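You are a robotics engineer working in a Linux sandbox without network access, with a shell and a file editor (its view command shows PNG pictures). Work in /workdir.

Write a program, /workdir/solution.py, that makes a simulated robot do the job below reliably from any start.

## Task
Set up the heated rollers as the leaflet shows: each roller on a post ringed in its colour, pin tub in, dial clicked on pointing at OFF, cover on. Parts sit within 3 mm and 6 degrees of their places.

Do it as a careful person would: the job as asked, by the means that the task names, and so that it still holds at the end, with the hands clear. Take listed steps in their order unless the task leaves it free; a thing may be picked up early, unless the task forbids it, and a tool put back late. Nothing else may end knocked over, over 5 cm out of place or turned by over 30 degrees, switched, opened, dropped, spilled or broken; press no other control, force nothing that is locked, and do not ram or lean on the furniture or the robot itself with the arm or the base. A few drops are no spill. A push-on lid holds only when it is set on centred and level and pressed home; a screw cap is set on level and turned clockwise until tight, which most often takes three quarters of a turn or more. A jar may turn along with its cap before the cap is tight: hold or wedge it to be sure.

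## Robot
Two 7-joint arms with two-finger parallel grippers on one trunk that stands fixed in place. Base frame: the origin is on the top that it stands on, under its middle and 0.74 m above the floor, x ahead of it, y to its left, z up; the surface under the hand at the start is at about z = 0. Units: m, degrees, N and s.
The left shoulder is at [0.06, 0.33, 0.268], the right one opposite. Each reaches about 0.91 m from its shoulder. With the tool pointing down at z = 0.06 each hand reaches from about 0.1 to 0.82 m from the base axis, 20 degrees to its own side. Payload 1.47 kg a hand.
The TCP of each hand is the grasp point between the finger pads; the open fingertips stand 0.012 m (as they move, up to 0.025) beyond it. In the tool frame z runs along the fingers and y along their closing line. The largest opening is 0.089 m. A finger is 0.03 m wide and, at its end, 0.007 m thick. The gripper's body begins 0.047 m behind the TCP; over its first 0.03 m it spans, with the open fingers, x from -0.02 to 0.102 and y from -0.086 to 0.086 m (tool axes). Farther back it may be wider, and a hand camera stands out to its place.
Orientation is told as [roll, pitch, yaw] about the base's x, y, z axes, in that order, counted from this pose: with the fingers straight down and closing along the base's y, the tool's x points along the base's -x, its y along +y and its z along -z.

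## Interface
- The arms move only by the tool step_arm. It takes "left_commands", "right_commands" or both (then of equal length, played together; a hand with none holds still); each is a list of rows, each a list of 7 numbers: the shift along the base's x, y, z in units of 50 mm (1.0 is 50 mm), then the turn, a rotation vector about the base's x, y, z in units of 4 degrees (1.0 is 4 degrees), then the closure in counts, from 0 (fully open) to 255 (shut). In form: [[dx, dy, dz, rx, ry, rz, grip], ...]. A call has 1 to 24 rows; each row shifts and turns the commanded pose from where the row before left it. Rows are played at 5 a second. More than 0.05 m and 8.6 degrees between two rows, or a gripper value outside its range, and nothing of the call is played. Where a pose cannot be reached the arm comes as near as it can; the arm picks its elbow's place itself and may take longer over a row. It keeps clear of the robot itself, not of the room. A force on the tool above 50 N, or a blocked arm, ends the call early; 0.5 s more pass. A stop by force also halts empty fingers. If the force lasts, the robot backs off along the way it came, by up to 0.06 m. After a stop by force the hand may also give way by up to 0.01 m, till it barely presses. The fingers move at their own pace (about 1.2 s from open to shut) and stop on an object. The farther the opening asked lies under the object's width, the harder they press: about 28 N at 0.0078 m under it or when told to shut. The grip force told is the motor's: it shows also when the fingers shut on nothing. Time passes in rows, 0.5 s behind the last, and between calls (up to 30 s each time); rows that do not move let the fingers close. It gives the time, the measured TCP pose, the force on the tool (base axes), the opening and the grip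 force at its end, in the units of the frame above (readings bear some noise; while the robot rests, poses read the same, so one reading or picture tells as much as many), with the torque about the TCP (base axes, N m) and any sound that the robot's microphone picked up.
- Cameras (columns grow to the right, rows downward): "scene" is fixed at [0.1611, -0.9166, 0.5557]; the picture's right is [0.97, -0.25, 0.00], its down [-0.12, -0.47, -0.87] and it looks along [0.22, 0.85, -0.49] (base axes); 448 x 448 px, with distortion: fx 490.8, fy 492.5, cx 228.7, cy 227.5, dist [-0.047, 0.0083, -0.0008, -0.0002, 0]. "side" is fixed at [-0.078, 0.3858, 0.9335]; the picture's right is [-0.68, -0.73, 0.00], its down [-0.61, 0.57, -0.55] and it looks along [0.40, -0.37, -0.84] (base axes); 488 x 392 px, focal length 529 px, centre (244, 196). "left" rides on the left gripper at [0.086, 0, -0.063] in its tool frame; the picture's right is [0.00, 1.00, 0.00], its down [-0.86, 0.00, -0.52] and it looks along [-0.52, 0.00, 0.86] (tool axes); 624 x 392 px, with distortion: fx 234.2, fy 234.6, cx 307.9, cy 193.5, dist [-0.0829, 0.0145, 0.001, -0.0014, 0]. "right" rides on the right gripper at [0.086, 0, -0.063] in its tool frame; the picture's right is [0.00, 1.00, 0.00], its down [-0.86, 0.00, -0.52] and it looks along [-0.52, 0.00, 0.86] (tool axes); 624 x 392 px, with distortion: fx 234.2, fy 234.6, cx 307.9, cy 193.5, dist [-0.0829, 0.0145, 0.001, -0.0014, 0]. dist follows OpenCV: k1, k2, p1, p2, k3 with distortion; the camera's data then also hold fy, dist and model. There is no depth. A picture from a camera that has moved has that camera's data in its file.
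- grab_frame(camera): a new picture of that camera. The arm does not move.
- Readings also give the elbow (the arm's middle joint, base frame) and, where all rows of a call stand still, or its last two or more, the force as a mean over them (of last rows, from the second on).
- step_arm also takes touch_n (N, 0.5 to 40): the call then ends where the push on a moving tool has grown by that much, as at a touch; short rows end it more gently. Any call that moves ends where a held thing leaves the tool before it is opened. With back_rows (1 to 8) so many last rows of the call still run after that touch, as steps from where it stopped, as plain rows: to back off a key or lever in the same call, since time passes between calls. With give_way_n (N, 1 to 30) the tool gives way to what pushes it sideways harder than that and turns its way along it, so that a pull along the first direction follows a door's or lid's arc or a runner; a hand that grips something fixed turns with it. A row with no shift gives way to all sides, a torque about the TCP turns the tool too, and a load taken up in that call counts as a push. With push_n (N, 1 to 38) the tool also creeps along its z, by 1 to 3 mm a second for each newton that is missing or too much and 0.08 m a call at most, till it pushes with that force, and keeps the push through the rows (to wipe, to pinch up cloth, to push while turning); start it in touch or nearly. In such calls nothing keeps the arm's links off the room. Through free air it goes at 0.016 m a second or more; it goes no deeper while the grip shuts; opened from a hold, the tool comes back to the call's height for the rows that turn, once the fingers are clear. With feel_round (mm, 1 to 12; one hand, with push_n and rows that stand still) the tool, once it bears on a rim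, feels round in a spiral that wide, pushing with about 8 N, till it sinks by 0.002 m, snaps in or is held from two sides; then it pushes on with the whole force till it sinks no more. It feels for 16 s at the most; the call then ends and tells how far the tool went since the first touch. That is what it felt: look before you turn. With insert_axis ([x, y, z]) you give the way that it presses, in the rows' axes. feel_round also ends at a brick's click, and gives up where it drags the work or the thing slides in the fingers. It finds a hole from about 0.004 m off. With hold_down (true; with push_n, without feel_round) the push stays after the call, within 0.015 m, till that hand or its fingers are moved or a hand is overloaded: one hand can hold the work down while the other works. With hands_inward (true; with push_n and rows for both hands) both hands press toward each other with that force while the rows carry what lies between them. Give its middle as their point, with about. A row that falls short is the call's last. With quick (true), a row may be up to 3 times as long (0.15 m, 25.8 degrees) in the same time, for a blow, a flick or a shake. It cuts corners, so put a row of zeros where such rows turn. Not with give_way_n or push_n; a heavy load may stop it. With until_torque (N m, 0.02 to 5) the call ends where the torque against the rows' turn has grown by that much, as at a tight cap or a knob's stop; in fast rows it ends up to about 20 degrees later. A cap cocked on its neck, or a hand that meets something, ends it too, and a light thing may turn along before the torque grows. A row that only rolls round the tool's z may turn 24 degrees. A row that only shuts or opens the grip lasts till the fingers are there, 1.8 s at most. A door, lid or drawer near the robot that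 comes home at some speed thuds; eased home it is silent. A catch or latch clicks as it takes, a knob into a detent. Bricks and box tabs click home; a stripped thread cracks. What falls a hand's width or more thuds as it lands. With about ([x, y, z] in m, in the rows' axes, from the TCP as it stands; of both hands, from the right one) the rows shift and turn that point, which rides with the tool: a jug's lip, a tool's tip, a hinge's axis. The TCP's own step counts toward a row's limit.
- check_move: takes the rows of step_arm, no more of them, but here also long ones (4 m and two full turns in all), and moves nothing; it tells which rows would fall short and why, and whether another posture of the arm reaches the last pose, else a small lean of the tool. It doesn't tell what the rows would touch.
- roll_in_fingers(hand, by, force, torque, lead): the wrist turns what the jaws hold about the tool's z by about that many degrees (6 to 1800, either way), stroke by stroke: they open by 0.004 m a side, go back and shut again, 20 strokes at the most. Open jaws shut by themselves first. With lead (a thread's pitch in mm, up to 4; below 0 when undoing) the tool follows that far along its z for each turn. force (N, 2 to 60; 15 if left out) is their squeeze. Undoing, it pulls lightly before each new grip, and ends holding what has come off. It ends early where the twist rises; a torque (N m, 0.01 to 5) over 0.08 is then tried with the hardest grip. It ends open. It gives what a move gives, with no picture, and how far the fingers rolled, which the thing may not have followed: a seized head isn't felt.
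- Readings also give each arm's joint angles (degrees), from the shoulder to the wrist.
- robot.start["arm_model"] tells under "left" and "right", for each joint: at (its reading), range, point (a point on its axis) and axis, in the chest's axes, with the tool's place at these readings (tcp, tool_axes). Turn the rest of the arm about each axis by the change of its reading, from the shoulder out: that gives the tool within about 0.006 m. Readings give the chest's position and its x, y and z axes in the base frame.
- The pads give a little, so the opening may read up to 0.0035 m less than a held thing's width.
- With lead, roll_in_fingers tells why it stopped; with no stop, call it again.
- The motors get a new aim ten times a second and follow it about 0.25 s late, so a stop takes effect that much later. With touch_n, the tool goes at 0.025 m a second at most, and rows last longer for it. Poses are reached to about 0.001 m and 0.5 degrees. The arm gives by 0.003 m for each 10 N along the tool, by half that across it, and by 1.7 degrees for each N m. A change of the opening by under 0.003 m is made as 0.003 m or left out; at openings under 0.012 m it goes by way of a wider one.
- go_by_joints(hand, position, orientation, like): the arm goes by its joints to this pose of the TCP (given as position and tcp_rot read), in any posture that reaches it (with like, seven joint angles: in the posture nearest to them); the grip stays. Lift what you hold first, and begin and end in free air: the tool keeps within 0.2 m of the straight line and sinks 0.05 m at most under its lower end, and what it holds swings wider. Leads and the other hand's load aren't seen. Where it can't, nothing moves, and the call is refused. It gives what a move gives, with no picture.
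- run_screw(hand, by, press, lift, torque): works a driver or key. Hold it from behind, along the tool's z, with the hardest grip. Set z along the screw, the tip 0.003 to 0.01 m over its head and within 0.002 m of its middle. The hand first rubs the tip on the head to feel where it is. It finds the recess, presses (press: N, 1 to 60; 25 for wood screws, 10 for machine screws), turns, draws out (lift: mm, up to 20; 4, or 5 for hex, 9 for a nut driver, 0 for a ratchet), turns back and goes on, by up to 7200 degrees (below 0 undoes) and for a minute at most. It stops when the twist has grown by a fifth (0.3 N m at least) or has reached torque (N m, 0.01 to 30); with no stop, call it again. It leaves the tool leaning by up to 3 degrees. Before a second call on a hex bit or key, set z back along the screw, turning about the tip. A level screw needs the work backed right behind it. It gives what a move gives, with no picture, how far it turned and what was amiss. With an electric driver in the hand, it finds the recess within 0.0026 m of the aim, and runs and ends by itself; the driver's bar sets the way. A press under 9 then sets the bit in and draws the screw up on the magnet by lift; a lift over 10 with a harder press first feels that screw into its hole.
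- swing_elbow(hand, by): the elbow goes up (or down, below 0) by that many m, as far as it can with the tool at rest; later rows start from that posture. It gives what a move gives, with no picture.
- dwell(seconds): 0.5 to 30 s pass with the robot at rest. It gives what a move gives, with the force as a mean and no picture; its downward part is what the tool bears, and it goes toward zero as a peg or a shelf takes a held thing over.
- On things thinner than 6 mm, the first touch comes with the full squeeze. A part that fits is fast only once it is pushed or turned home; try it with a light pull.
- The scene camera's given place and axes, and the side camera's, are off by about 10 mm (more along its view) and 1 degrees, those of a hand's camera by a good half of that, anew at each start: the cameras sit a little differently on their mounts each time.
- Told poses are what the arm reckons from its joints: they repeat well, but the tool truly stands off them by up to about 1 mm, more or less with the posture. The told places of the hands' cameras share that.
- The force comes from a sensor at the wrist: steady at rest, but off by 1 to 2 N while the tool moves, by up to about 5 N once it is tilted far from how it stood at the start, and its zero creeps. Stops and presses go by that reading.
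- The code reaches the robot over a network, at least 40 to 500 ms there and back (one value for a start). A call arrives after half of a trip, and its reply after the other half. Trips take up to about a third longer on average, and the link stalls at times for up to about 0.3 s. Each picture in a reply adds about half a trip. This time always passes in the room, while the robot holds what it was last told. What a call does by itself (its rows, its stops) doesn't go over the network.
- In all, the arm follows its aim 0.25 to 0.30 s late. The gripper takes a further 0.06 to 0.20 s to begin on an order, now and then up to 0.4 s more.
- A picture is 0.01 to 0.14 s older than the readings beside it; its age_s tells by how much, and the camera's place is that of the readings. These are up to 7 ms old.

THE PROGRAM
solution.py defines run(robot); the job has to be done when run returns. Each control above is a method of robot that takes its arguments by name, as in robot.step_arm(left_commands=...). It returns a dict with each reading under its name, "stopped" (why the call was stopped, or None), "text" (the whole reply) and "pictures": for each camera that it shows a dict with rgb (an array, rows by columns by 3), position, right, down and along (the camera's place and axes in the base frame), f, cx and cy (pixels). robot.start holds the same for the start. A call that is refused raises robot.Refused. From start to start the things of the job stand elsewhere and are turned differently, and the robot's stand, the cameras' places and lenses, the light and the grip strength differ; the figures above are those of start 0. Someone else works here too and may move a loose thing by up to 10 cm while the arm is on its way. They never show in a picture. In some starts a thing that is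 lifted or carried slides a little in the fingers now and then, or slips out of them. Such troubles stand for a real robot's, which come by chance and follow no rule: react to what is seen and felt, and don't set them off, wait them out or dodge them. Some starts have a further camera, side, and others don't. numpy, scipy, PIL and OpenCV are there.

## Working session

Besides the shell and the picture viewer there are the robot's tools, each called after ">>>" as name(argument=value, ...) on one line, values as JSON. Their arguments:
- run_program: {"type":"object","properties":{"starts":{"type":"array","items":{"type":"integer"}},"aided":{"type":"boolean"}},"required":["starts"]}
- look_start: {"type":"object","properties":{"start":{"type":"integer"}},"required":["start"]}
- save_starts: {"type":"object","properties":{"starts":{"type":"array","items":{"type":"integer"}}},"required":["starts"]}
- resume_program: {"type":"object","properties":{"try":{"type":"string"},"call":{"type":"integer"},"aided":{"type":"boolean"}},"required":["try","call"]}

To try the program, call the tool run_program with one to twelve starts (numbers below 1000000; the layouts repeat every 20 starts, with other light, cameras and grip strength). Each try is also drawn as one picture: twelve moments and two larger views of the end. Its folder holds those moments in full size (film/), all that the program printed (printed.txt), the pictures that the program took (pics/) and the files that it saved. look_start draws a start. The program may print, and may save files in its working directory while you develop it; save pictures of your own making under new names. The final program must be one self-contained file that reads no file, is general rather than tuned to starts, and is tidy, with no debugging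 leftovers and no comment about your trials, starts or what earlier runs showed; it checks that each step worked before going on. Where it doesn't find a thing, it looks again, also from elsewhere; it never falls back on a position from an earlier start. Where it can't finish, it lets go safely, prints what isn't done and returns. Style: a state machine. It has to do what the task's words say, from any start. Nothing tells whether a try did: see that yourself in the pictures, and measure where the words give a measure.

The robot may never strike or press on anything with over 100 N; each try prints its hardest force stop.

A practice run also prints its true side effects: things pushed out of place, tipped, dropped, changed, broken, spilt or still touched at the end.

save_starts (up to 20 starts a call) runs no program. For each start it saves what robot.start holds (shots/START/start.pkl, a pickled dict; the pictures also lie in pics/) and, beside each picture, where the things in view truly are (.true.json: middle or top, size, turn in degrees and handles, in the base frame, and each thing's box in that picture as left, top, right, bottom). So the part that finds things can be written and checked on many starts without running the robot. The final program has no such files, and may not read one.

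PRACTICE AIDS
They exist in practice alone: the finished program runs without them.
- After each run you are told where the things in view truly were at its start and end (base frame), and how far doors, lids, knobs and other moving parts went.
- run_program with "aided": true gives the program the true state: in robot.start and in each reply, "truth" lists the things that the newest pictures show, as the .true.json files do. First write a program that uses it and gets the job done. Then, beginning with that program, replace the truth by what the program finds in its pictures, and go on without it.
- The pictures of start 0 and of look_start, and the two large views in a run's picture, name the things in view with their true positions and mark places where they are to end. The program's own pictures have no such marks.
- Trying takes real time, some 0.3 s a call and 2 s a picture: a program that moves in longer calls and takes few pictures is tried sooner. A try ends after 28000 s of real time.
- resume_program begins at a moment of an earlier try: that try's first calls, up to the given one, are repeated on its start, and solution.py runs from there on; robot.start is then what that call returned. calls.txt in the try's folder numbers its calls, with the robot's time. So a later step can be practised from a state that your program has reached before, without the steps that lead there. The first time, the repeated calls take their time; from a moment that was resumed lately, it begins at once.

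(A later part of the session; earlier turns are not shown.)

```bash
cd /workdir/dev; cat src/00_head.py src/60_arm.py src/70_world.py
```

```text
import warnings
from functools import lru_cache, partial
from itertools import chain, islice

import cv2
import numpy as np
from scipy.ndimage import binary_dilation
from scipy.spatial.transform import Rotation

# ---------------------------------------------------------------- the arms

ROW_SHIFT, ROW_TURN, MOST_ROWS = 0.05, np.radians(4), 24
CAMERA_MOUNT = Pose((0.086, 0, -0.063), turn(Y_AXIS * np.radians(-31.1)) @ turn(UP * np.pi / 2))

# Balls that cover the hand, as x, y, z and radius in the tool frame, and the radii of those along the arm.
HAND_BALLS = np.array([[0, 0, -0.145, 0.05], [0, 0.035, -0.075, 0.045], [0, -0.035, -0.075, 0.045],
                       [0, 0.035, -0.01, 0.035], [0, -0.035, -0.01, 0.035], [0.087, 0, -0.065, 0.028],
                       [-0.045, 0, -0.11, 0.032]])
ARM_RADII = np.array([0.055, 0.065, 0.075, 0.06, 0.055, 0.052, 0.052, 0.052, 0.06, 0.05, 0.045])
MAST = [Cylinder(Pose(), 0.065, 0, 0.12), rod(0.12 * UP, np.array([-0.11, 0, 0.5]), 0.03),
        Cylinder(Pose(-0.05 * X_AXIS), 0.11, 0.5, 0.9)]

# The column under a shoulder as radii and heights; the space round it that its own arm and the other arm
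# may refuse to enter; and the space that neither enters at all.
LEFT_COLUMN_FOOT = np.array([0.06, 0.33, 0])
COLUMN = [(0.064, 0, 0.012), (0.05, 0, 0.21), (0.07, 0.2, 0.33)]
OWN_KEEP_OUT = [(0.082, 0, 0.11), (0.066, 0.11, 0.2), (0.07, 0.2, 0.33)]
OTHER_KEEP_OUT = [(0.082, 0, 0.17), (0.133, 0.17, 0.34)]
LEAST_KEEP_OUT = [(0.062, 0, 0.2), (0.07, 0.2, 0.33)]
UPPER_ARM, FOREARM, WRIST = slice(0, 3), slice(3, 6), slice(8, 11)


class Trouble(Exception):
    """A step did not work out."""


def is_flipped(posture):
    return bool(posture[5] < 0)


class Chain:
    """One arm's kinematics, for many postures at once."""

    def __init__(self, start, side):
        model = start["arm_model"][side]
        chest = Pose(start["chest position"], np.transpose(start["chest axes"]))
        self.given, self.limits = np.radians(model["at"]), np.radians(model["range"])
        self.points, self.axes = chest.at(model["point"]), unit(model["axis"]) @ chest.R.T
        self.tool = chest @ Pose(model["tcp"], Rotation.from_matrix(np.transpose(model["tool_axes"])).as_matrix())
        self.shoulder = self.points[0]

    def forward(self, q):
        """The tool's places and axes, and the joints' places and axes."""
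        R, shift = np.tile(np.eye(3), (len(q), 1, 1)), np.zeros((len(q), 3))
        joints, axes = np.empty((2, len(q), 7, 3))
        for j, angle in enumerate((q - self.given).T[..., None, None]):
            joints[:, j], axes[:, j] = R @ self.points[j] + shift, R @ self.axes[j]
            cross = np.cross(np.eye(3), self.axes[j])
            R = R @ (np.eye(3) + np.sin(angle) * cross + (1 - np.cos(angle)) * (cross @ cross))
            shift = joints[:, j] - R @ self.points[j]
        return R @ self.tool.p + shift, R @ self.tool.R, joints, axes

    def pose(self, q):
        p, R = self.forward(q[None])[:2]
        return Pose(p[0], R[0])

    def reach(self, q, p, R, rounds, held_joints=()):
        """The postures that the least joint motion takes from q to these tool poses, and which got there."""
        q = q.copy()
        for _ in range(rounds):
            place, axes_now, joints, axes = self.forward(q)
            spin = Rotation.from_matrix(R @ axes_now.transpose(0, 2, 1)).as_rotvec()
            error = np.c_[p - place, 0.3 * spin]
            J = np.concatenate([np.cross(axes, place[:, None] - joints), 0.3 * axes], 2)
            J[:, list(held_joints)] = 0
            step = (J @ np.linalg.solve(J.transpose(0, 2, 1) @ J + 1e-4 * np.eye(6), error[..., None]))[..., 0]
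            q += step / np.maximum(1, np.abs(step).max(1, keepdims=True) / 0.5)
        return q, np.linalg.norm(error, axis=1) < 5e-4

    def postures(self, p, R):
        """Several postures for each tool pose: which pose each belongs to, and the postures."""
        wrists = ((0, 70), (90, 40), (-90, 40), (180, -50))
        seeds = np.radians([[0, -10, swivel, 120, *wrist, 0] for swivel in (0, -30, 30, -60, 60) for wrist in wrists])
        owner = np.repeat(np.arange(len(p)), len(seeds))
        q, p, R = np.tile(seeds, (len(p), 1)), p[owner], R[owner]
        for _ in range(2):
            place, axes = self.forward(q)[:2]
            now, wanted = place - self.shoulder, p - 0.2 * R[:, :, 2] - self.shoulder
            q[:, 0] += self.axes[0, 2] * (np.arctan2(wanted[:, 1], wanted[:, 0]) - np.arctan2(now[:, 1], now[:, 0]))
        place, axes, _, joint_axes = self.forward(q)
        q[:, 6] = np.arctan2((np.cross(axes[:, :, 0], R[:, :, 0]) * joint_axes[:, 6]).sum(1),
                             (axes[:, :, 0] * R[:, :, 0]).sum(1))
        q, there = self.reach(q, p, R, 16, held_joints=[2])
        q[:, ::2] = (q[:, ::2] + np.pi) % (2 * np.pi) - np.pi
        there &= self.play(q) > 0
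        return owner[there], q[there]

    def play(self, q):
        """How far the postures stay from the joints' limits, less a reserve."""
        return np.minimum(q - self.limits[:, 0], self.limits[:, 1] - q).min(1) - np.radians(6)

    def strain(self, q):
        """A cost that is lowest with the elbow up and bent, the wrist unflipped and all joints far from their limits."""
        return (0.6 * np.abs(q[:, 2]) + 0.25 * np.abs(q[:, 4]) + 4 * np.maximum(0, 0.25 - self.play(q))
                + 1.5 * np.maximum(0, 0.35 - np.abs(q[:, 5])) + np.maximum(0, -q[:, 1] - 0.9)
                + 3 * np.maximum(0, 1.05 - q[:, 3]) + 0.6 * (q[:, 5] < 0))

    def balls(self, q, hand_balls=HAND_BALLS):
        """The middles of the balls along the arm and of those on the hand."""
        p, R, joints, axes = self.forward(q)
        upper_end, elbow, wrist = joints[:, 2], joints[:, 3], joints[:, 4]
        back = axes[:, 4] * np.sign(self.axes[4] @ (self.points[3] - self.points[4]))
        forearm = [wrist + back * length for length in (0.24, 0.18, 0.12, 0.06, 0)]
        arm = [0.35 * self.shoulder + 0.65 * upper_end, upper_end, elbow, (elbow + forearm[0]) / 2, *forearm,
               p - 0.247 * R[:, :, 2], p - 0.2 * R[:, :, 2]]
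        return np.stack(arm, 1), p[:, None] + hand_balls[:, :3] @ R.transpose(0, 2, 1)

    def room(self, q, solids, hand_balls=None):
        """The least gap from the arm to the solids and to itself; with hand_balls, the hand's gap counts too."""
        carried = HAND_BALLS if hand_balls is None else hand_balls
        arm, hand = self.balls(q, carried)

        def gap(first, first_radii, second, second_radii):
            apart = np.linalg.norm(first[:, :, None] - second[:, None], axis=-1)
            return (apart - first_radii[:, None] - second_radii).min((1, 2))

        gaps = [(distances(solids, arm, 0.14) - ARM_RADII).min(1),
                gap(hand, carried[:, 3], arm[:, :FOREARM.stop], ARM_RADII[:FOREARM.stop]),
                gap(arm[:, WRIST], ARM_RADII[WRIST], arm[:, UPPER_ARM], ARM_RADII[UPPER_ARM])]
        if hand_balls is not None:
            gaps.append((distances(solids, hand, 0.12) - carried[:, 3]).min(1))
        return np.min(gaps, 0)

    def follow(self, q, shift, solids):
        """The postures after a straight shift of the tool, and the least gap on the way (-1 where it fails)."""
        p, R = self.forward(q)[:2]
        gap = self.room(q, solids)
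        for share in np.linspace(0, 1, int(np.abs(shift).max() / 0.04) + 2)[1:]:
            q, there = self.reach(q, p + share * shift, R, 4)
            gap = np.minimum(gap, np.where(there & (self.play(q) > 0), self.room(q, solids), -1))
        return q, gap

    def swing_gap(self, start, end, solids, hand_balls):
        """The least gap on the way by the joints from start to end, forgiving what is tight at the ends already."""
        gaps = self.room(np.linspace(start, end, int(np.abs(end - start).max() / 0.06) + 3), solids, hand_balls)
        return gaps.min() + max(0, 0.015 - min(gaps[0], gaps[-1]))

    def stages(self, start, end, loaded):
        """Postures along the way by the joints, so close that the tool goes nearly straight between them
        and, with a load, tilts no more between them than at them."""
        way = np.linspace(start, end, 31)
        p, R = self.forward(way)[:2]
        tilts = np.degrees(np.arccos(np.clip(-R[:, 2, 2], -1, 1)))
        stray = np.linalg.norm(p[:, None] - np.linspace(p[0], p[-1], 30), axis=2).min(1).max()
        if loaded and tilts.max() > max(tilts[0], tilts[-1]) + 2:
            middle = way[tilts.argmax()]
        elif stray > 0.15 or p[:, 2].min() < min(p[0, 2], p[-1, 2]) - 0.035:
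            middle = max(way[[15, 10, 20]], key=lambda q: min(abs(q[5]), 0.3))
        else:
            return [end]
        return self.stages(start, middle, loaded) + self.stages(middle, end, loaded)

    def routes(self, start, end, solids, hand_balls):
        """Lists of postures that lead from start to end with room to spare, the shortest first."""
        def raised(share, wrist_from=None):
            q = start + share * (end - start)
            wrist = (0, np.radians(80), q[6]) if wrist_from is None else wrist_from[4:]
            return np.r_[q[0], np.radians([-12, 0, 112]), wrist]

        loaded = len(hand_balls) > len(HAND_BALLS)
        usual = [[], [raised(0.5)], [raised(0)], [raised(1)], [raised(0), raised(1)], [raised(0, start)],
                 [raised(1, end)], [raised(0, start), raised(1, end)], [raised(0.5, start), raised(0.5, end)],
                 [raised(0, start), raised(0, end), raised(1, end)]]
        shares = np.random.default_rng(0).uniform(-0.1, 1.1, (60, 7))
        others = start + shares * (end - start) - np.outer(np.linspace(0, 0.4, 60), np.eye(7)[1])
        for stops in usual + [[q] for q in others[self.play(others) > 0]]:
            legs = list(zip([start] + stops, stops + [end]))
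            if loaded and any(is_flipped(a) != is_flipped(b) for a, b in legs):
                continue
            if all(self.swing_gap(a, b, solids, hand_balls) > 0.01 for a, b in legs):
                yield [q for a, b in legs for q in self.stages(a, b, loaded)]


class Arm:
    """One arm of the robot with its gripper and camera, and its newest readings."""

    def __init__(self, robot, side):
        self.robot, self.side = robot, side
        self.chain = Chain(robot.start, side)
        self.camera = None
        self.closure, self.heard, self.failures = 0, "", []
        self.read(robot.start)

    def read(self, reply):
        angles = reply[self.side + "_tcp_rot"]
        self.pose = Pose(reply[self.side + "_position"],
                         Rotation.from_euler("xyz", angles, degrees=True).as_matrix() @ TOOL_DOWN)
        self.posture = np.radians(reply[self.side + "_joint angles"])
        self.opening = reply[self.side + "_gripper_width"]
        self.stopped = reply.get("stopped")
        self.heard += str(reply.get("heard", ""))

    def column(self, shape=COLUMN):
        return [Cylinder(Pose(self.chain.shoulder * (1, 1, 0)), *sizes) for sizes in shape]

    def links(self, margin=0):
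        arm, hand = self.chain.balls(self.posture[None])
        radii = np.r_[ARM_RADII, HAND_BALLS[:, 3]] + margin
        return [Cylinder(Pose(middle), r, -r, r) for middle, r in zip(np.r_[arm[0], hand[0]], radii)]

    def shun(self, tool, posture=None):
        """Note that this tool pose has failed: from that posture, or else whatever the posture."""
        self.failures.append((tool, posture))

    def has_failed(self, tool, posture=None):
        return any((q is None or posture is not None and np.abs(q - posture).max() < 0.7)
                   and np.linalg.norm(tool.step_to(failed) / np.repeat([0.02, 0.4], 3)) < 1 for failed, q in self.failures)

    def row(self, step):
        return [*map(float, np.r_[step[:3] / ROW_SHIFT, step[3:] / ROW_TURN]), self.closure]

    def rows(self, goal, pace):
        step = self.pose.step_to(goal)
        count = np.ceil(max(np.linalg.norm(step[:3]) / pace, np.linalg.norm(step[3:]) / np.radians(6), 1))
        count = int(min(count, MOST_ROWS))
        return [self.row(step / count)] * count

    def play(self, rows, **options):
        try:
            self.read(self.robot.step_arm(**{self.side + "_commands": rows}, **options))
        except self.robot.Refused as refusal:
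            raise Trouble(f"a move was refused: {refusal}")

    def stay(self, count=1, **options):
        self.play([[0, 0, 0, 0, 0, 0, self.closure]] * count, **options)

    def can_move(self, *goals):
        """Whether the robot would take the tool through these poses."""
        rows = [self.row(start.step_to(end) / 4) for start, end in zip((self.pose,) + goals, goals) for _ in range(4)]
        return f"{self.side} hand would fall short" not in self.robot.check_move(**{self.side + "_commands": rows})

    def can_reach(self, tool):
        """Whether the robot knows any posture for this tool pose."""
        reply = self.robot.check_move(**{self.side + "_commands": [self.row(self.pose.step_to(tool))]})
        return "no clear posture" not in reply["text"]

    def move(self, goal, pace=0.03):
        """Go straight through free air."""
        self.play(self.rows(goal, pace))
        if self.stopped or np.linalg.norm(self.pose.p - goal.p) > 0.008:
            raise Trouble(f"the {self.side} hand did not arrive ({self.stopped})")

    def feel(self, goal, newtons, pace=0.004):
        """Go straight and slowly, till something is touched. Tells whether it was."""
        self.play(self.rows(goal, pace), touch_n=newtons)
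        held_back = not self.stopped and np.linalg.norm(self.pose.p - goal.p) > 0.002
        if held_back:
            self.play([self.row(goal.step_to(self.pose))])
        return held_back or bool(self.stopped)

    def grip(self, opening):
        self.closure = int(np.clip(round(255 * (1 - opening / FULL_OPENING)), 0, 255))
        self.stay()

    def go(self, posture, tool):
        """One stretch by the joints. Tells whether the robot took it."""
        with warnings.catch_warnings():
            warnings.filterwarnings("ignore", "Gimbal lock")
            angles = Rotation.from_matrix(tool.R @ TOOL_DOWN).as_euler("xyz", degrees=True)
        try:
            self.read(self.robot.go_by_joints(hand=self.side, position=tool.p.tolist(), orientation=angles.tolist(),
                                              like=np.degrees(posture).tolist()))
        except self.robot.Refused:
            return False
        if self.stopped:
            raise Trouble(f"the {self.side} arm was stopped on its way ({self.stopped})")
        return True

    def swing(self, posture, tool, solids, hand_balls):
        """Go by the joints to a posture and its tool pose. Tells whether a way was open."""
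        for _ in range(3):
            start = self.posture
            for route in islice(self.chain.routes(start, posture, solids, hand_balls), 8):
                if all(self.go(q, self.chain.pose(q)) for q in route[:-1]) and self.go(posture, tool):
                    return True
                if self.posture is not start:
                    break
            else:
                break
        return False

    def swing_to_any(self, tools, solids, hand_balls=HAND_BALLS):
        """Go to the handiest of these tool poses. Tells whether one could be reached."""
        p, R = np.array([tool.p for tool in tools]), np.array([tool.R for tool in tools])
        owner, q = self.chain.postures(p, R)
        if not len(q):
            return False
        cost = self.chain.strain(q) + 0.3 * np.abs(q - self.posture).max(1) + 3 * (1 + R[owner, 2, 2])
        cost[self.chain.room(q, solids, hand_balls) < 0.02] = np.inf
        best = np.unique(cost.round(3), return_index=True)[1][:5]
        return any(self.swing(q[i], tools[owner[i]], solids, hand_balls) for i in best if cost[i] < np.inf)

    def look(self, solids=()):
        self.stay()
        picture = self.robot.grab_frame(camera=self.side)["pictures"][self.side]
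        self.camera = self.camera or Camera(neutral_gain([picture]))
        return View(picture, self.camera, self.pose, self.opening, solids)


def view_poses(eye, target, headings):
    """Tool poses that put the camera at eye, looking at target, with the picture's top toward each heading."""
    along = unit(np.subtract(target, eye))
    poses = []
    for heading in headings:
        right = unit(np.cross(along, [np.cos(heading), np.sin(heading), 0]))
        poses.append(Pose(eye, np.c_[right, np.cross(along, right), along]) @ CAMERA_MOUNT.inverse())
    return poses


# ---------------------------------------------------------------- what is known of the table

class Part:
    """A part at a pose. seat is its place on the heater if it sits there; sure tells that its top has been seen."""

    def __init__(self, kind, pose, seat=None, sure=True):
        self.kind, self.pose, self.seat, self.sure = kind, pose, seat, sure

    def solids(self):
        return self.kind.solids(self.pose)


class World:
    def __init__(self):
        self.heater, self.parts, self.dial_clicked = None, [], False
        self.furnishings, self.boards, self.spots = [], [], []

    def place_heater(self, pose):
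        self.heater = Pose.flat(*pose.p[:2], np.arctan2(pose.R[1, 0], pose.R[0, 0]))
        for part in self.parts:
            if part.seat:
                part.pose = self.heater @ part.seat

    def part_solids(self, without=None):
        return [solid for part in self.parts if part is not without for solid in part.solids()]

    def solids(self, without=None):
        return self.furnishings + heater_solids(self.heater) + self.part_solids(without)

    def screens(self, part):
        """What may hide the part from a camera: not the clear cover, nor a post within the part."""
        solids = self.furnishings + heater_solids(self.heater)
        solids += [solid for other in self.parts if other is not part and other.kind is not COVER for solid in other.solids()]
        return [solid for solid in solids if part.solids()[0].distance(solid.pose.p) > 0]

    def due_kinds(self):
        """The kinds that are still wanted for the leaflet's first unfinished step."""
        return next(filter(None, ([kind for kind in step if self.seat_goals(kind)] for step in STEPS)), [])

    def loose(self, kinds):
        parts = [part for part in self.parts if part.kind in kinds and not part.seat]
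        return sorted(parts, key=lambda part: (kinds.index(part.kind), part.pose.tilt))

    def neighbours(self, parts):
        """The other loose parts close to these, the nearest first."""
        middles = np.array([part.solids()[0].pose.p for part in parts])
        gaps = {other: distances(other.solids(), middles, 0.2).min() for other in self.loose(KINDS) if other not in parts}
        return [other for other in sorted(gaps, key=gaps.get) if gaps[other] < 0.12]

    def is_free(self, seat):
        return all(part.seat is not seat for part in self.parts)

    def seat_goals(self, kind):
        return [Part(kind, self.heater @ seat, seat) for seat in kind.seats if self.is_free(seat)]

    def spot_goals(self, part, lying):
        """The part on a few bare places with room for the hand: upright, or lying with its top toward the robot."""
        kind = part.kind
        room = distances(self.solids(part), self.spots + UP * 0.03, 0.11) - part.solids()[0].radius
        cost = np.linalg.norm(self.spots - (0.38, np.clip(part.pose.p[1], -0.25, 0.25), 0), axis=1) - 3 * room
        spots = []
        for i in np.argsort(cost):
            if room[i] > 0.015 and all(np.linalg.norm(self.spots[i] - spot) > 0.08 for spot in spots):
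                spots.append(self.spots[i])
        if not lying:
            return [Part(kind, Pose(spot)) for spot in spots[:4]]
        return [Part(kind, Pose(spot + UP * kind.radius, turn(-Y_AXIS * np.pi / 2)) @ Pose(-UP * kind.height / 2))
                for spot in spots[:4]]

    def is_seated(self, part, views):
        """Whether the views show this part sitting on its seat."""
        kind, screens = part.kind, self.screens(part)
        fit = Fit(part.pose, kind.seat_outlines, views, [0.002] * 3 + [0.002, 0.002, 0.02], screens, (5, 3, 2))
        marked = kind.find_mark(fit.pose, views, screens)
        off = part.pose.step_to(marked or fit.pose)
        log('seated?', kind.name, 'sup %.2f' % fit.support, fit.expected, kind.confirm(fit.pose, views, screens), off[:3] * 1000, np.degrees(off[3:]))
        return (fit.support > 0.5 and (part in self.parts or kind.confirm(fit.pose, views, screens)) and marked is not None
                and np.linalg.norm(off[:3]) < 0.003 and (len(kind.alike) == 24 or abs(off[5]) < np.radians(5)))

    def check_seats(self, views):
        """Go by the views as to what sits on the heater. Tells whether all is as it was thought to be."""
        before = {part.seat for part in self.parts}
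        covered = not self.seat_goals(COVER)
        for kind in KINDS[3:] if covered else KINDS[:-1]:
            known = [part for part in self.parts if part.kind is kind and part.seat]
            for part in known + self.seat_goals(kind) * (kind is not DIAL or self.dial_clicked):
                seated = self.is_seated(part, views)
                self.parts = [other for other in self.parts if other is not part] + [part] * bool(seated)
        return before - {None} == {part.seat for part in self.parts} - {None}

    def forget_loose(self):
        self.parts = [part for part in self.parts if part.seat]

    def find_loose(self, views):
        furnishings, boards, spots = find_furnishings(views, self.heater)
        if len(furnishings + boards) >= len(self.furnishings + self.boards):
            self.furnishings, self.boards, self.spots = furnishings, boards, spots
        fixed = self.furnishings + heater_solids(self.heater)
        for kind in KINDS:
            missing, others = len(self.seat_goals(kind)), self.part_solids()
            for pose in find_parts(kind, missing, views, fixed, others) if missing else ():
                self.parts.append(Part(kind, pose, sure=kind.top_evidence(pose, views, fixed + others) > 1))
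        log('FOUND', [(p.kind.name[:4], p.pose.p.round(3).tolist(), round(p.pose.tilt), p.sure) for p in self.parts if not p.seat])
```

```bash
cd /workdir/dev; cat src/50_parts.py src/45_room.py
```

```text
# ---------------------------------------------------------------- the parts

# A part's frame lies in the middle of its underside, with z toward its top and x toward its mark, if it has one.
RING = circle(8)
NEARBY = grid(span(0.012, 0.0015), span(0.012, 0.0015), *[[0]] * 4)
WORK_LOW, WORK_HIGH = np.array([0.03, -0.68]), np.array([0.68, 0.68])


class Kind:
    """A round part: its size, the colour channel that shows it, and where it belongs on the heater."""

    # In steps of 15 degrees about its axis: where it can be gripped, and which turns leave it looking the same.
    grips, alike = range(24), range(24)
    yaws, grip_low = [0], 0

    # How far a slide between the pads is searched for: across the fingers, along them, and in degrees.
    slides = 0.009, 0.009, 18

    def __init__(self, name, radius, height, channel, seats):
        self.name, self.radius, self.height, self.channel, self.seats = name, radius, height, channel, seats
        self.width = 2 * radius
        levels = np.linspace(0.004, height - 0.004, 5)
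        self.core = np.concatenate([RING[k % 2::2] * radius * 0.6 + UP * z for k, z in enumerate(levels)])

    def solids(self, pose):
        return [Cylinder(pose, self.radius, 0, self.height)]

    def outlines(self, eye):
        return cylinder_outlines(eye, self.radius, 0, self.height, self.channel)

    def seat_outlines(self, eye):
        """The outlines that still stand out once the part is on the heater."""
        return self.outlines(eye)

    def doubt(self, view, points):
        """How far what the view shows at these points is neither for nor against this part being there."""
        return np.maximum(0, view.read("roller", points) - view.read(self.channel, points)) * 0.85

    def ways_up(self, pose):
        """The poses in which the part fills about the same space."""
        return [pose, pose @ Pose(UP * self.height, turn(X_AXIS * np.pi))]

    def end_patches(self, view, pose, solids, inner, outer):
        """For each end that the view shows well: 1 for the top or -1 for the underside, a weight, and
        the points of two circles on it."""
        eye = view.eye().p
        for sign, z in ((1, self.height), (-1, 0)):
            middle = pose.at(UP * z)
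            facing = sign * pose.axis @ unit(eye - middle)
            pixels_per_mm = facing * view.focal[0] * 0.001 / np.linalg.norm(eye - middle)
            circles = pose.at([circle(24) * inner + UP * z, circle(24) * outer + UP * z])
            if pixels_per_mm > 0.25 and view.sees(circles.reshape(-1, 3), solids).mean() > 0.9:
                yield sign, pixels_per_mm, circles

    def top_pattern(self, chart, views, level):
        """The chart terms that show such a part standing on this level, if its colour alone won't do."""
        return []

    def confirm(self, pose, views, solids):
        return presence(self, pose.at(self.core), views, solids)[0].mean() > 0.7

    def find_mark(self, pose, views, solids):
        """The pose turned about its axis so that x points at the part's mark; None if no mark is seen.
        A part without a mark gets its y level."""
        return pose @ Pose(R=turn(UP * np.arctan2(pose.R[2, 1], pose.R[2, 0])))


class Roller(Kind):
    DOT_RADIUS = 0.004

    def __init__(self, colour, radius):
        seats = [Pose(place + UP * PLATE_TOP) for other, place in POSTS if other == colour]
        super().__init__(colour + " roller", radius, 0.068, colour, seats)
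        self.mouth = POST_TOP - PLATE_TOP

    def outlines(self, eye, low=0):
        dot = [disc_outline(UP * self.height, self.DOT_RADIUS, "white", 8)] if eye[2] > self.height + 0.04 else []
        return cylinder_outlines(eye, self.radius, low, self.height, self.channel, (low == 0, True)) + dot

    def seat_outlines(self, eye):
        return self.outlines(eye, 0.035)

    def top_evidence(self, pose, views, solids):
        """Above 0 if the closed end, with its white dot, is where the pose has the top."""
        evidence = 0
        for view in views:
            for sign, weight, circles in self.end_patches(view, pose, solids, 0.0015, 0.008):
                dot, rest = np.median(view.read("white", circles), axis=1)
                evidence += sign * weight * np.clip((dot - rest - 0.08) / 0.08, -1, 1)
        return evidence


class Tub(Kind):
    BODY_RADIUS, LID_LOW = 0.023, 0.042

    def __init__(self):
        super().__init__("pin tub", 0.024, 0.050, "yellow", [Pose(WELL + UP * BODY_TOP, turn(-UP * np.pi / 2))])
        self.mouth = WELL_TOP - BODY_TOP

    def outlines(self, eye):
        return (cylinder_outlines(eye, self.BODY_RADIUS, 0, self.LID_LOW, "yellow", (True, False))
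                + cylinder_outlines(eye, self.radius, self.LID_LOW, self.height, "white"))

    def seat_outlines(self, eye):
        return cylinder_outlines(eye, self.radius, self.LID_LOW, self.height, "white", (True, False))[:1]

    def doubt(self, view, points):
        return view.read("pale", points) * 0.95

    def top_pattern(self, chart, views, level):
        white = chart.lay(views, level + self.height, "white")
        yellow = chart.lay(views, level + 0.01, "yellow", best=True)
        return [(white, np.r_[RING * 0.008, circle(16) * 0.019], 1), (white, circle(24) * 0.036, -1),
                (yellow, circle(16) * 0.018, 0.3)]

    def confirm(self, pose, views, solids):
        wall = np.concatenate([circle(24) * self.BODY_RADIUS + UP * z for z in (0.016, 0.026, 0.036)])
        for view in views:
            near = pose.at(wall[wall @ unit(pose.local(view.eye().p) * (1, 1, 0)) > 0.5 * self.BODY_RADIUS])
            if (view.read("yellow", near) * view.sees(near, solids)).sum() > 6:
                return True
        return False

    def top_evidence(self, pose, views, solids):
        """Above 0 if the white lid is where the pose has the top."""
        evidence = 0
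        for view in views:
            outward = unit(pose.local(view.eye().p) * (1, 1, 0)) * self.BODY_RADIUS
            bands = pose.at([outward + UP * 0.004, outward + UP * (self.height - 0.004)])
            if view.sees(bands, solids).all():
                evidence += 0.5 * (view.read("yellow", bands) @ (1, -1))
            for sign, weight, circles in self.end_patches(view, pose, solids, 0.005, 0.015):
                evidence += sign * weight * (1 - 2 * view.read("yellow", circles).mean())
        return evidence


class Dial(Kind):
    alike, yaws = [0], np.radians(np.arange(0, 360, 15))
    slides = 0.008, 0.005, 0
    POINTER = np.outer(np.linspace(0.006, 0.014, 5), X_AXIS)

    def __init__(self):
        pointing = turn_between(X_AXIS, OFF_DIRECTION)
        super().__init__("dial", 0.017, 0.018, "black", [Pose(SPINDLE + UP * BODY_TOP, pointing)])
        self.mouth = SPINDLE_TOP - BODY_TOP

    def outlines(self, eye):
        return cylinder_outlines(eye, self.radius - 0.0003, 0, self.height, "dark")

    def top_pattern(self, chart, views, level):
        dark, spark = chart.lay(views, level + self.height / 2, "dark"), chart.lay(views, level + self.height, "spark")
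        blank = np.array([point for point in np.r_[RING * 0.006, circle(16) * 0.012] if point[0] < 0.002 or abs(point[1]) > 0.006])
        return [(dark, blank, 0.5), (dark, circle(24) * 0.028, -0.5), (spark, self.POINTER, 1), (spark, blank, -3),
                (spark, circle(24) * 0.022, -3)]

    def confirm(self, pose, views, solids):
        return presence(self, pose.at(self.core), views, solids)[0].mean() > 0.55 and self.top_evidence(pose, views, solids) > 0

    def top_evidence(self, pose, views, solids):
        """Above 0 if the white pointer is on the end where the pose has the top."""
        evidence = 0
        for view in views:
            for sign, weight, circles in self.end_patches(view, pose, solids, 0.008, 0.012):
                white = view.read("white", circles).mean(0)
                evidence += sign * weight * np.clip((white.max() - np.median(white) - 0.08) / 0.08, -1, 1)
        return evidence

    def find_mark(self, pose, views, solids):
        face = grid(*[np.arange(-0.0156, 0.0157, 0.0004)] * 2, [self.height])
        face = face[np.hypot(face[:, 0], face[:, 1]) < 0.0145]
        lines = []
        for view in views:
            distance = np.linalg.norm(view.eye().p - pose.p)
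            if pose.axis @ (view.eye().p - pose.p) > 0.35 * distance and view.sees(pose.at(face), solids).mean() > 0.8:
                white = view.read("white", pose.at(face))
                white -= np.median(white)
                weights = ramp(white, 0.35 * white.max(), 0.7 * white.max())
                weights *= np.linalg.norm(face - face[white.argmax()], axis=1) < 0.013
                if white.max() > 0.12:
                    sizes, axes = np.linalg.eigh(np.cov(face[:, :2].T, aweights=weights))
                    line = axes[:, 1] * np.sign(axes[:, 1] @ (weights @ face[:, :2]))
                    lines += [line / distance ** 3] * int(sizes[1] > 3 * sizes[0])
        if not lines:
            return None
        x, y = np.sum(lines, 0)
        return pose @ Pose(R=turn(UP * np.arctan2(y, x)))


class Cover(Kind):
    grips, alike = [0, 12], [0, 12]
    yaws, grip_low = np.radians(np.arange(0, 180, 6)), 0.085
    slides = 0.009, 0, 0
    HALF, ROOF = np.array([0.120, 0.095]), 0.085
    HANDLE_LOW, HANDLE_HIGH = np.array([-0.0345, -0.0087, 0.085]), np.array([0.0345, 0.0087, 0.1125])

    def __init__(self):
        super().__init__("cover", 0.0088, 0.113, "pale", [Pose(PLATE_MIDDLE + UP * BODY_TOP)])
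        self.mouth = PLATE_TOP - BODY_TOP
        self.core = grid(np.linspace(-0.028, 0.028, 7), (-0.003, 0.003), (0.093, 0.106))

    def solids(self, pose):
        return [Box(pose, np.r_[-self.HALF, 0], np.r_[self.HALF, self.ROOF]),
                Box(pose, self.HANDLE_LOW, self.HANDLE_HIGH)]

    def outlines(self, eye):
        return box_outlines(eye, self.HANDLE_LOW, self.HANDLE_HIGH, "white")

    def doubt(self, view, points):
        return np.zeros(points.shape[:-1])

    def top_pattern(self, chart, views, level):
        white = chart.lay(views, level + 0.104, "white")
        return [(white, self.core, 1), (white, border(self.HANDLE_HIGH[:2], 0.016), -1)]

    def ways_up(self, pose):
        return [pose]

    def top_evidence(self, pose, views, solids):
        return 9.0

    def find_mark(self, pose, views, solids):
        return pose


ROLLERS = [Roller("pink", 0.019), Roller("purple", 0.016), Roller("teal", 0.0125)]
TUB, DIAL, COVER = Tub(), Dial(), Cover()
STEPS = [ROLLERS, [TUB], [DIAL], [COVER]]
KINDS = list(chain(*STEPS))


def presence(kind, points, views, solids):
    """How far the views agree that the points lie within such a part, and how many views tell."""
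    votes, voices = np.zeros((2, len(points)))
    for view in views:
        seen = view.sees(points, solids)
        votes += seen * view.read(kind.channel, points)
        voices += seen * (1 - kind.doubt(view, points))
    return votes / np.maximum(voices, 0.5), voices


def fit_part(kind, pose, views, solids, shift=0.006, lean=0.2, reaches=(6, 4, 2.5, 2)):
    return Fit(pose, kind.outlines, views, [shift] * 3 + [lean] * 3, solids, reaches)


def rested(kind, pose, degrees=1, metres=0.001):
    """The pose made to stand or lie exactly on the table or a board, or None if it is too far from that."""
    tilt = 90 * round(pose.tilt / 90)
    middle = pose.at(UP * kind.height / 2)
    half = kind.radius if tilt == 90 else kind.height / 2
    height = half + BOARD_TOP * (middle[2] - half > BOARD_TOP / 2)
    if abs(tilt - pose.tilt) > degrees or abs(height - middle[2]) > metres:
        return None
    axis = unit(pose.axis * (1 - UP if tilt == 90 else UP))
    return Pose(np.r_[middle[:2], height], turn_between(pose.axis, axis) @ pose.R) @ Pose(-UP * kind.height / 2)


def refit_part(kind, pose, views, solids):
    """Fit a part whose height and tilt are known; one that rests flat is kept so."""
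    flat = rested(kind, pose)
    spread = [0.003, 0.003, 1e-4, 1e-3, 1e-3, 0.05] if flat else [0.001] * 3 + [0.03] * 3
    pose = search(flat or pose, kind.outlines, views, NEARBY, solids)
    return Fit(pose, kind.outlines, views, spread, solids, (5, 3, 2, 2))


def settle(kind, pose, views, solids):
    """The fit of a part near this rough pose; it rests flat unless the views speak against that."""
    free = fit_part(kind, pose, views, solids, reaches=(5, 4, 3, 3, 2, 2))
    flat = rested(kind, free.pose, 22, 0.007)
    if not flat:
        return free
    slight = np.linalg.norm(flat.axis - free.pose.axis) * (kind.height - kind.grip_low) < 0.0025
    flat = refit_part(kind, flat, views, solids)
    return flat if flat.support > free.support - (0.25 if slight else 0.05) else free


def propose_anyhow(kind, views, solids, blocked):
    """Yields likely poses of a round part, from the space that the views agree to be filled by its colour.
    The caller may add solids to blocked meanwhile."""
    cell, shape = 0.006, (108, 228, 24)
    points = grid(*[np.arange(n) for n in shape]) * cell + np.r_[WORK_LOW, cell / 2]
    coarse = points.reshape(shape + (3,))[1::3, 1::3, 1::3]
    share, voices = presence(kind, coarse.reshape(-1, 3), views, ())
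    likely = binary_dilation(((share > 0.3) & (share * voices > 0.7)).reshape(coarse.shape[:3]), np.ones((3, 3, 3)))
    index = np.flatnonzero(np.kron(likely, np.ones((3, 3, 3), bool)))
    index = index[distances(solids, points[index]) > 0]
    share, voices = presence(kind, points[index], views, solids)
    filled = np.zeros(len(points))
    filled[index] = np.minimum(share, 1) * ramp(share * voices, 0.7, 1.5)
    index = index[filled[index] > 0.6]

    tilts = [np.eye(3)] + [turn(axis * np.radians(tilt)) for tilt in (20, 40, 60, 75, 90) for axis in circle(tilt // 4 + 2)]
    middle = UP * kind.height / 2
    offsets = np.round((kind.core - middle) @ np.transpose(tilts, (0, 2, 1)) / cell).astype(int)
    cells = np.stack(np.unravel_index(index, shape), 1)[:, None, None] + offsets
    scores = filled[np.ravel_multi_index(cells.T, shape, mode="clip")].T.mean(2)
    axis_z = np.array(tilts)[:, 2, 2]
    lowest = points[index, 2:] - axis_z * kind.height / 2 - np.sqrt(1 - axis_z ** 2) * kind.radius
    scores -= 2 * np.clip(lowest, 0, 0.06) + 0.03 * (axis_z < 1) + (lowest < -0.005)
    best = scores.max(1, initial=0)
    for _ in range(len(kind.seats) + 8):
        best[distances(blocked, points[index]) < 0.6 * min(kind.radius, kind.height / 2)] = 0
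        if best.max(initial=0) < 0.55:
            return
        i = best.argmax()
        best[np.linalg.norm(points[index] - points[index[i]], axis=1) < 0.012] = 0
        yield Pose(points[index[i]], tilts[scores[i].argmax()]) @ Pose(-middle)


def propose_standing(kind, views, solids):
    """Yields likely poses of a part that stands on the table, a board or the heater, from the look of its top."""
    chart = Chart(0.003, WORK_LOW - 0.05, WORK_HIGH + 0.05)
    proposals = []
    for level in (BOARD_TOP * 0.7, BODY_TOP + 0.002):
        terms = kind.top_pattern(chart, views, level)
        if terms:
            allowed = chart.outside(solids, level + 0.013) * chart.well_seen(views, level + kind.height)
            proposals += [(score, pose.shifted(UP * level))
                          for score, pose in islice(chart.matches(terms, kind.yaws, allowed), 4) if score > 0.12]
    yield from (pose for _, pose in sorted(proposals, key=lambda proposal: -proposal[0]))


def find_parts(kind, count, views, solids, others):
    """Up to count poses of such parts. solids may hide them; others are the solids of the parts already known."""
    found, blocked = [], list(others)
    proposals = propose_standing(kind, views, solids)
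    if kind is not COVER:
        proposals = chain(proposals, propose_anyhow(kind, views, solids, blocked))
    for pose in proposals:
        around = solids + blocked
        pose = search(pose, kind.outlines, views, NEARBY, around)
        pose = fit_part(kind, pose, views, around, 0.003, 0.05, (5, 4, 3)).pose
        fit = max((settle(kind, way, views, around) for way in kind.ways_up(pose)),
                  key=lambda fit: np.tanh(kind.top_evidence(fit.pose, views, around)) + 4 * fit.support)
        if (fit.support > 0.45 and (fit.hits >= 8).sum() >= 2 and kind.confirm(fit.pose, views, solids)
                and distances(blocked + [TABLE], fit.pose.at(kind.core)).min() > 0):
            found.append(kind.find_mark(fit.pose, views, around) or fit.pose)
            blocked += kind.solids(fit.pose)
            if len(found) == count:
                break
    return found


# ---------------------------------------------------------------- what else stands on the table

TABLE = Box(Pose(), (-0.5, -1.2, -0.2), (1, 1.2, 0))
BACK_WALL = Box(Pose(), (0.69, -1.2, 0), (1, 1.2, 1.2))
ANY_CLUTTER = [Box(Pose(), (0, -1, 0), (0.7, 1, 0.16)), Box(Pose(), (0.57, -0.45, 0), (0.7, 0.45, 0.27))]

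# Half sizes and heights: of the bins with the colour and height of the cloth in them, and of the boards.
BINS = [((0.145, 0.115), 0.090, "pink", 0.16), ((0.150, 0.080), 0.050, "blue", 0.09)]
BOARDS = [(0.140, 0.125), (0.115, 0.125)]

# The leaflet's frame lies under the middle of its lower edge; the sheet leans back along x.
SHEET_HALF, SHEET_SLOPE = np.array([0.1485, 0.210]), np.radians(62)
SHEET = Pose(R=turn(-Y_AXIS * SHEET_SLOPE)) @ Pose((SHEET_HALF[0], 0, 0.002))
FLAT_SPREAD = np.array([0.01, 0.01, 1e-4, 1e-4, 1e-4, 0.05])


def border(half, out):
    """Points all round a rectangle, that far outside it."""
    return np.concatenate([edge.points for edge in rectangle_outlines(Pose(), np.add(half, out), None)])


def find_leaflet(views, chart, wood):
    foot = line_outline(-Y_AXIS * SHEET_HALF[1], Y_AXIS * SHEET_HALF[1], -X_AXIS, None, 40).points
    ends = grid((0.01, 0.02, 0.03, 0.04), (-1, 1), (0,))
    behind = np.r_[foot + 0.008 * X_AXIS, foot + 0.04 * X_AXIS, ends * (1, SHEET_HALF[1] - 0.008, 0)]
    paper = chart.lay(views, 0.03, "pale") * chart.outside([BACK_WALL], 0.03)
    terms = [(wood, foot - 0.008 * X_AXIS, 0.3), (wood, ends * (1, SHEET_HALF[1] + 0.008, 0), 0.2),
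             (wood, behind, -0.5), (paper, np.r_[foot + 0.03 * X_AXIS, foot + 0.07 * X_AXIS], 0.5)]
    score, pose = chart.match(terms, np.radians(np.arange(-24, 25, 1.5)))
    if score < 0.6:
        return ANY_CLUTTER[1:]
    pose = Fit(pose, lambda eye: rectangle_outlines(SHEET, SHEET_HALF, "white"), views, FLAT_SPREAD).pose
    return [Box(pose @ SHEET, np.r_[-SHEET_HALF, -0.02], np.r_[SHEET_HALF, 0]),
            Box(pose, (0.07, -SHEET_HALF[1], 0), (0.2, SHEET_HALF[1], 0.12))]


def find_bin(views, chart, wood, half, top, cloth, cloth_top):
    white = chart.lay(views, top, "white")
    inside = np.r_[border(half, -0.04), border(half, -0.06)]
    terms = [(white, border(half, -0.002), 1), (white, border(half, 0.008), -1), (wood, border(half, -0.008), -0.3),
             (wood, border(half, 0.008), 0.3), (chart.lay(views, top, cloth), inside, 0.4)]
    score, pose = chart.match(terms, np.radians(np.arange(-12, 13, 3)))
    if score < 0.3:
        return []
    pose = Fit(pose, lambda eye: rectangle_outlines(Pose(UP * top), half, "white"), views, FLAT_SPREAD).pose
    half = np.add(half, 0.002)
    return [Box(pose, np.r_[-half, 0], np.r_[half, top]), Box(pose, np.r_[0.03 - half, 0], np.r_[half - 0.03, cloth_top])]


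def find_board(views, chart, wood, half, taken):
    grey = chart.lay(views, BOARD_TOP, "grey", best=True) * chart.outside(taken, 0.004) * (1 - wood)
    terms = [(grey, np.r_[border(half, -0.005), border(half, -0.03)], 0.7), (wood, border(half, 0.006), 0.3)]
    score, pose = chart.match(terms, np.radians(np.arange(-12, 13, 3)))
    return [Box(pose, np.r_[np.negative(half), 0], np.r_[half, BOARD_TOP])] if score > 0.7 else []


def find_furnishings(views, heater):
    """The solids of the leaflet and the bins, those of the boards, and places where the table is bare."""
    chart = Chart(0.004)
    wood = chart.lay(views, 0, "wood", best=True)
    tall = find_leaflet(views, chart, wood)
    for sizes in BINS:
        tall += find_bin(views, chart, wood, *sizes)
    boards = []
    for half in BOARDS:
        boards += find_board(views, chart, wood, half, tall + boards + heater_solids(heater))
    places = grid(np.arange(0.12, 0.63, 0.03), np.arange(-0.57, 0.58, 0.03), [0.0])
    bare = chart.read(cv2.erode(cv2.medianBlur(wood, 5), np.ones((23, 23))), places) > 0.5
    on_board = distances(boards, places[:, None] + circle(8) * 0.045 + UP * 0.004).max(1) < 0
    return tall, boards, np.r_[places[bare], places[on_board] + UP * BOARD_TOP]
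```

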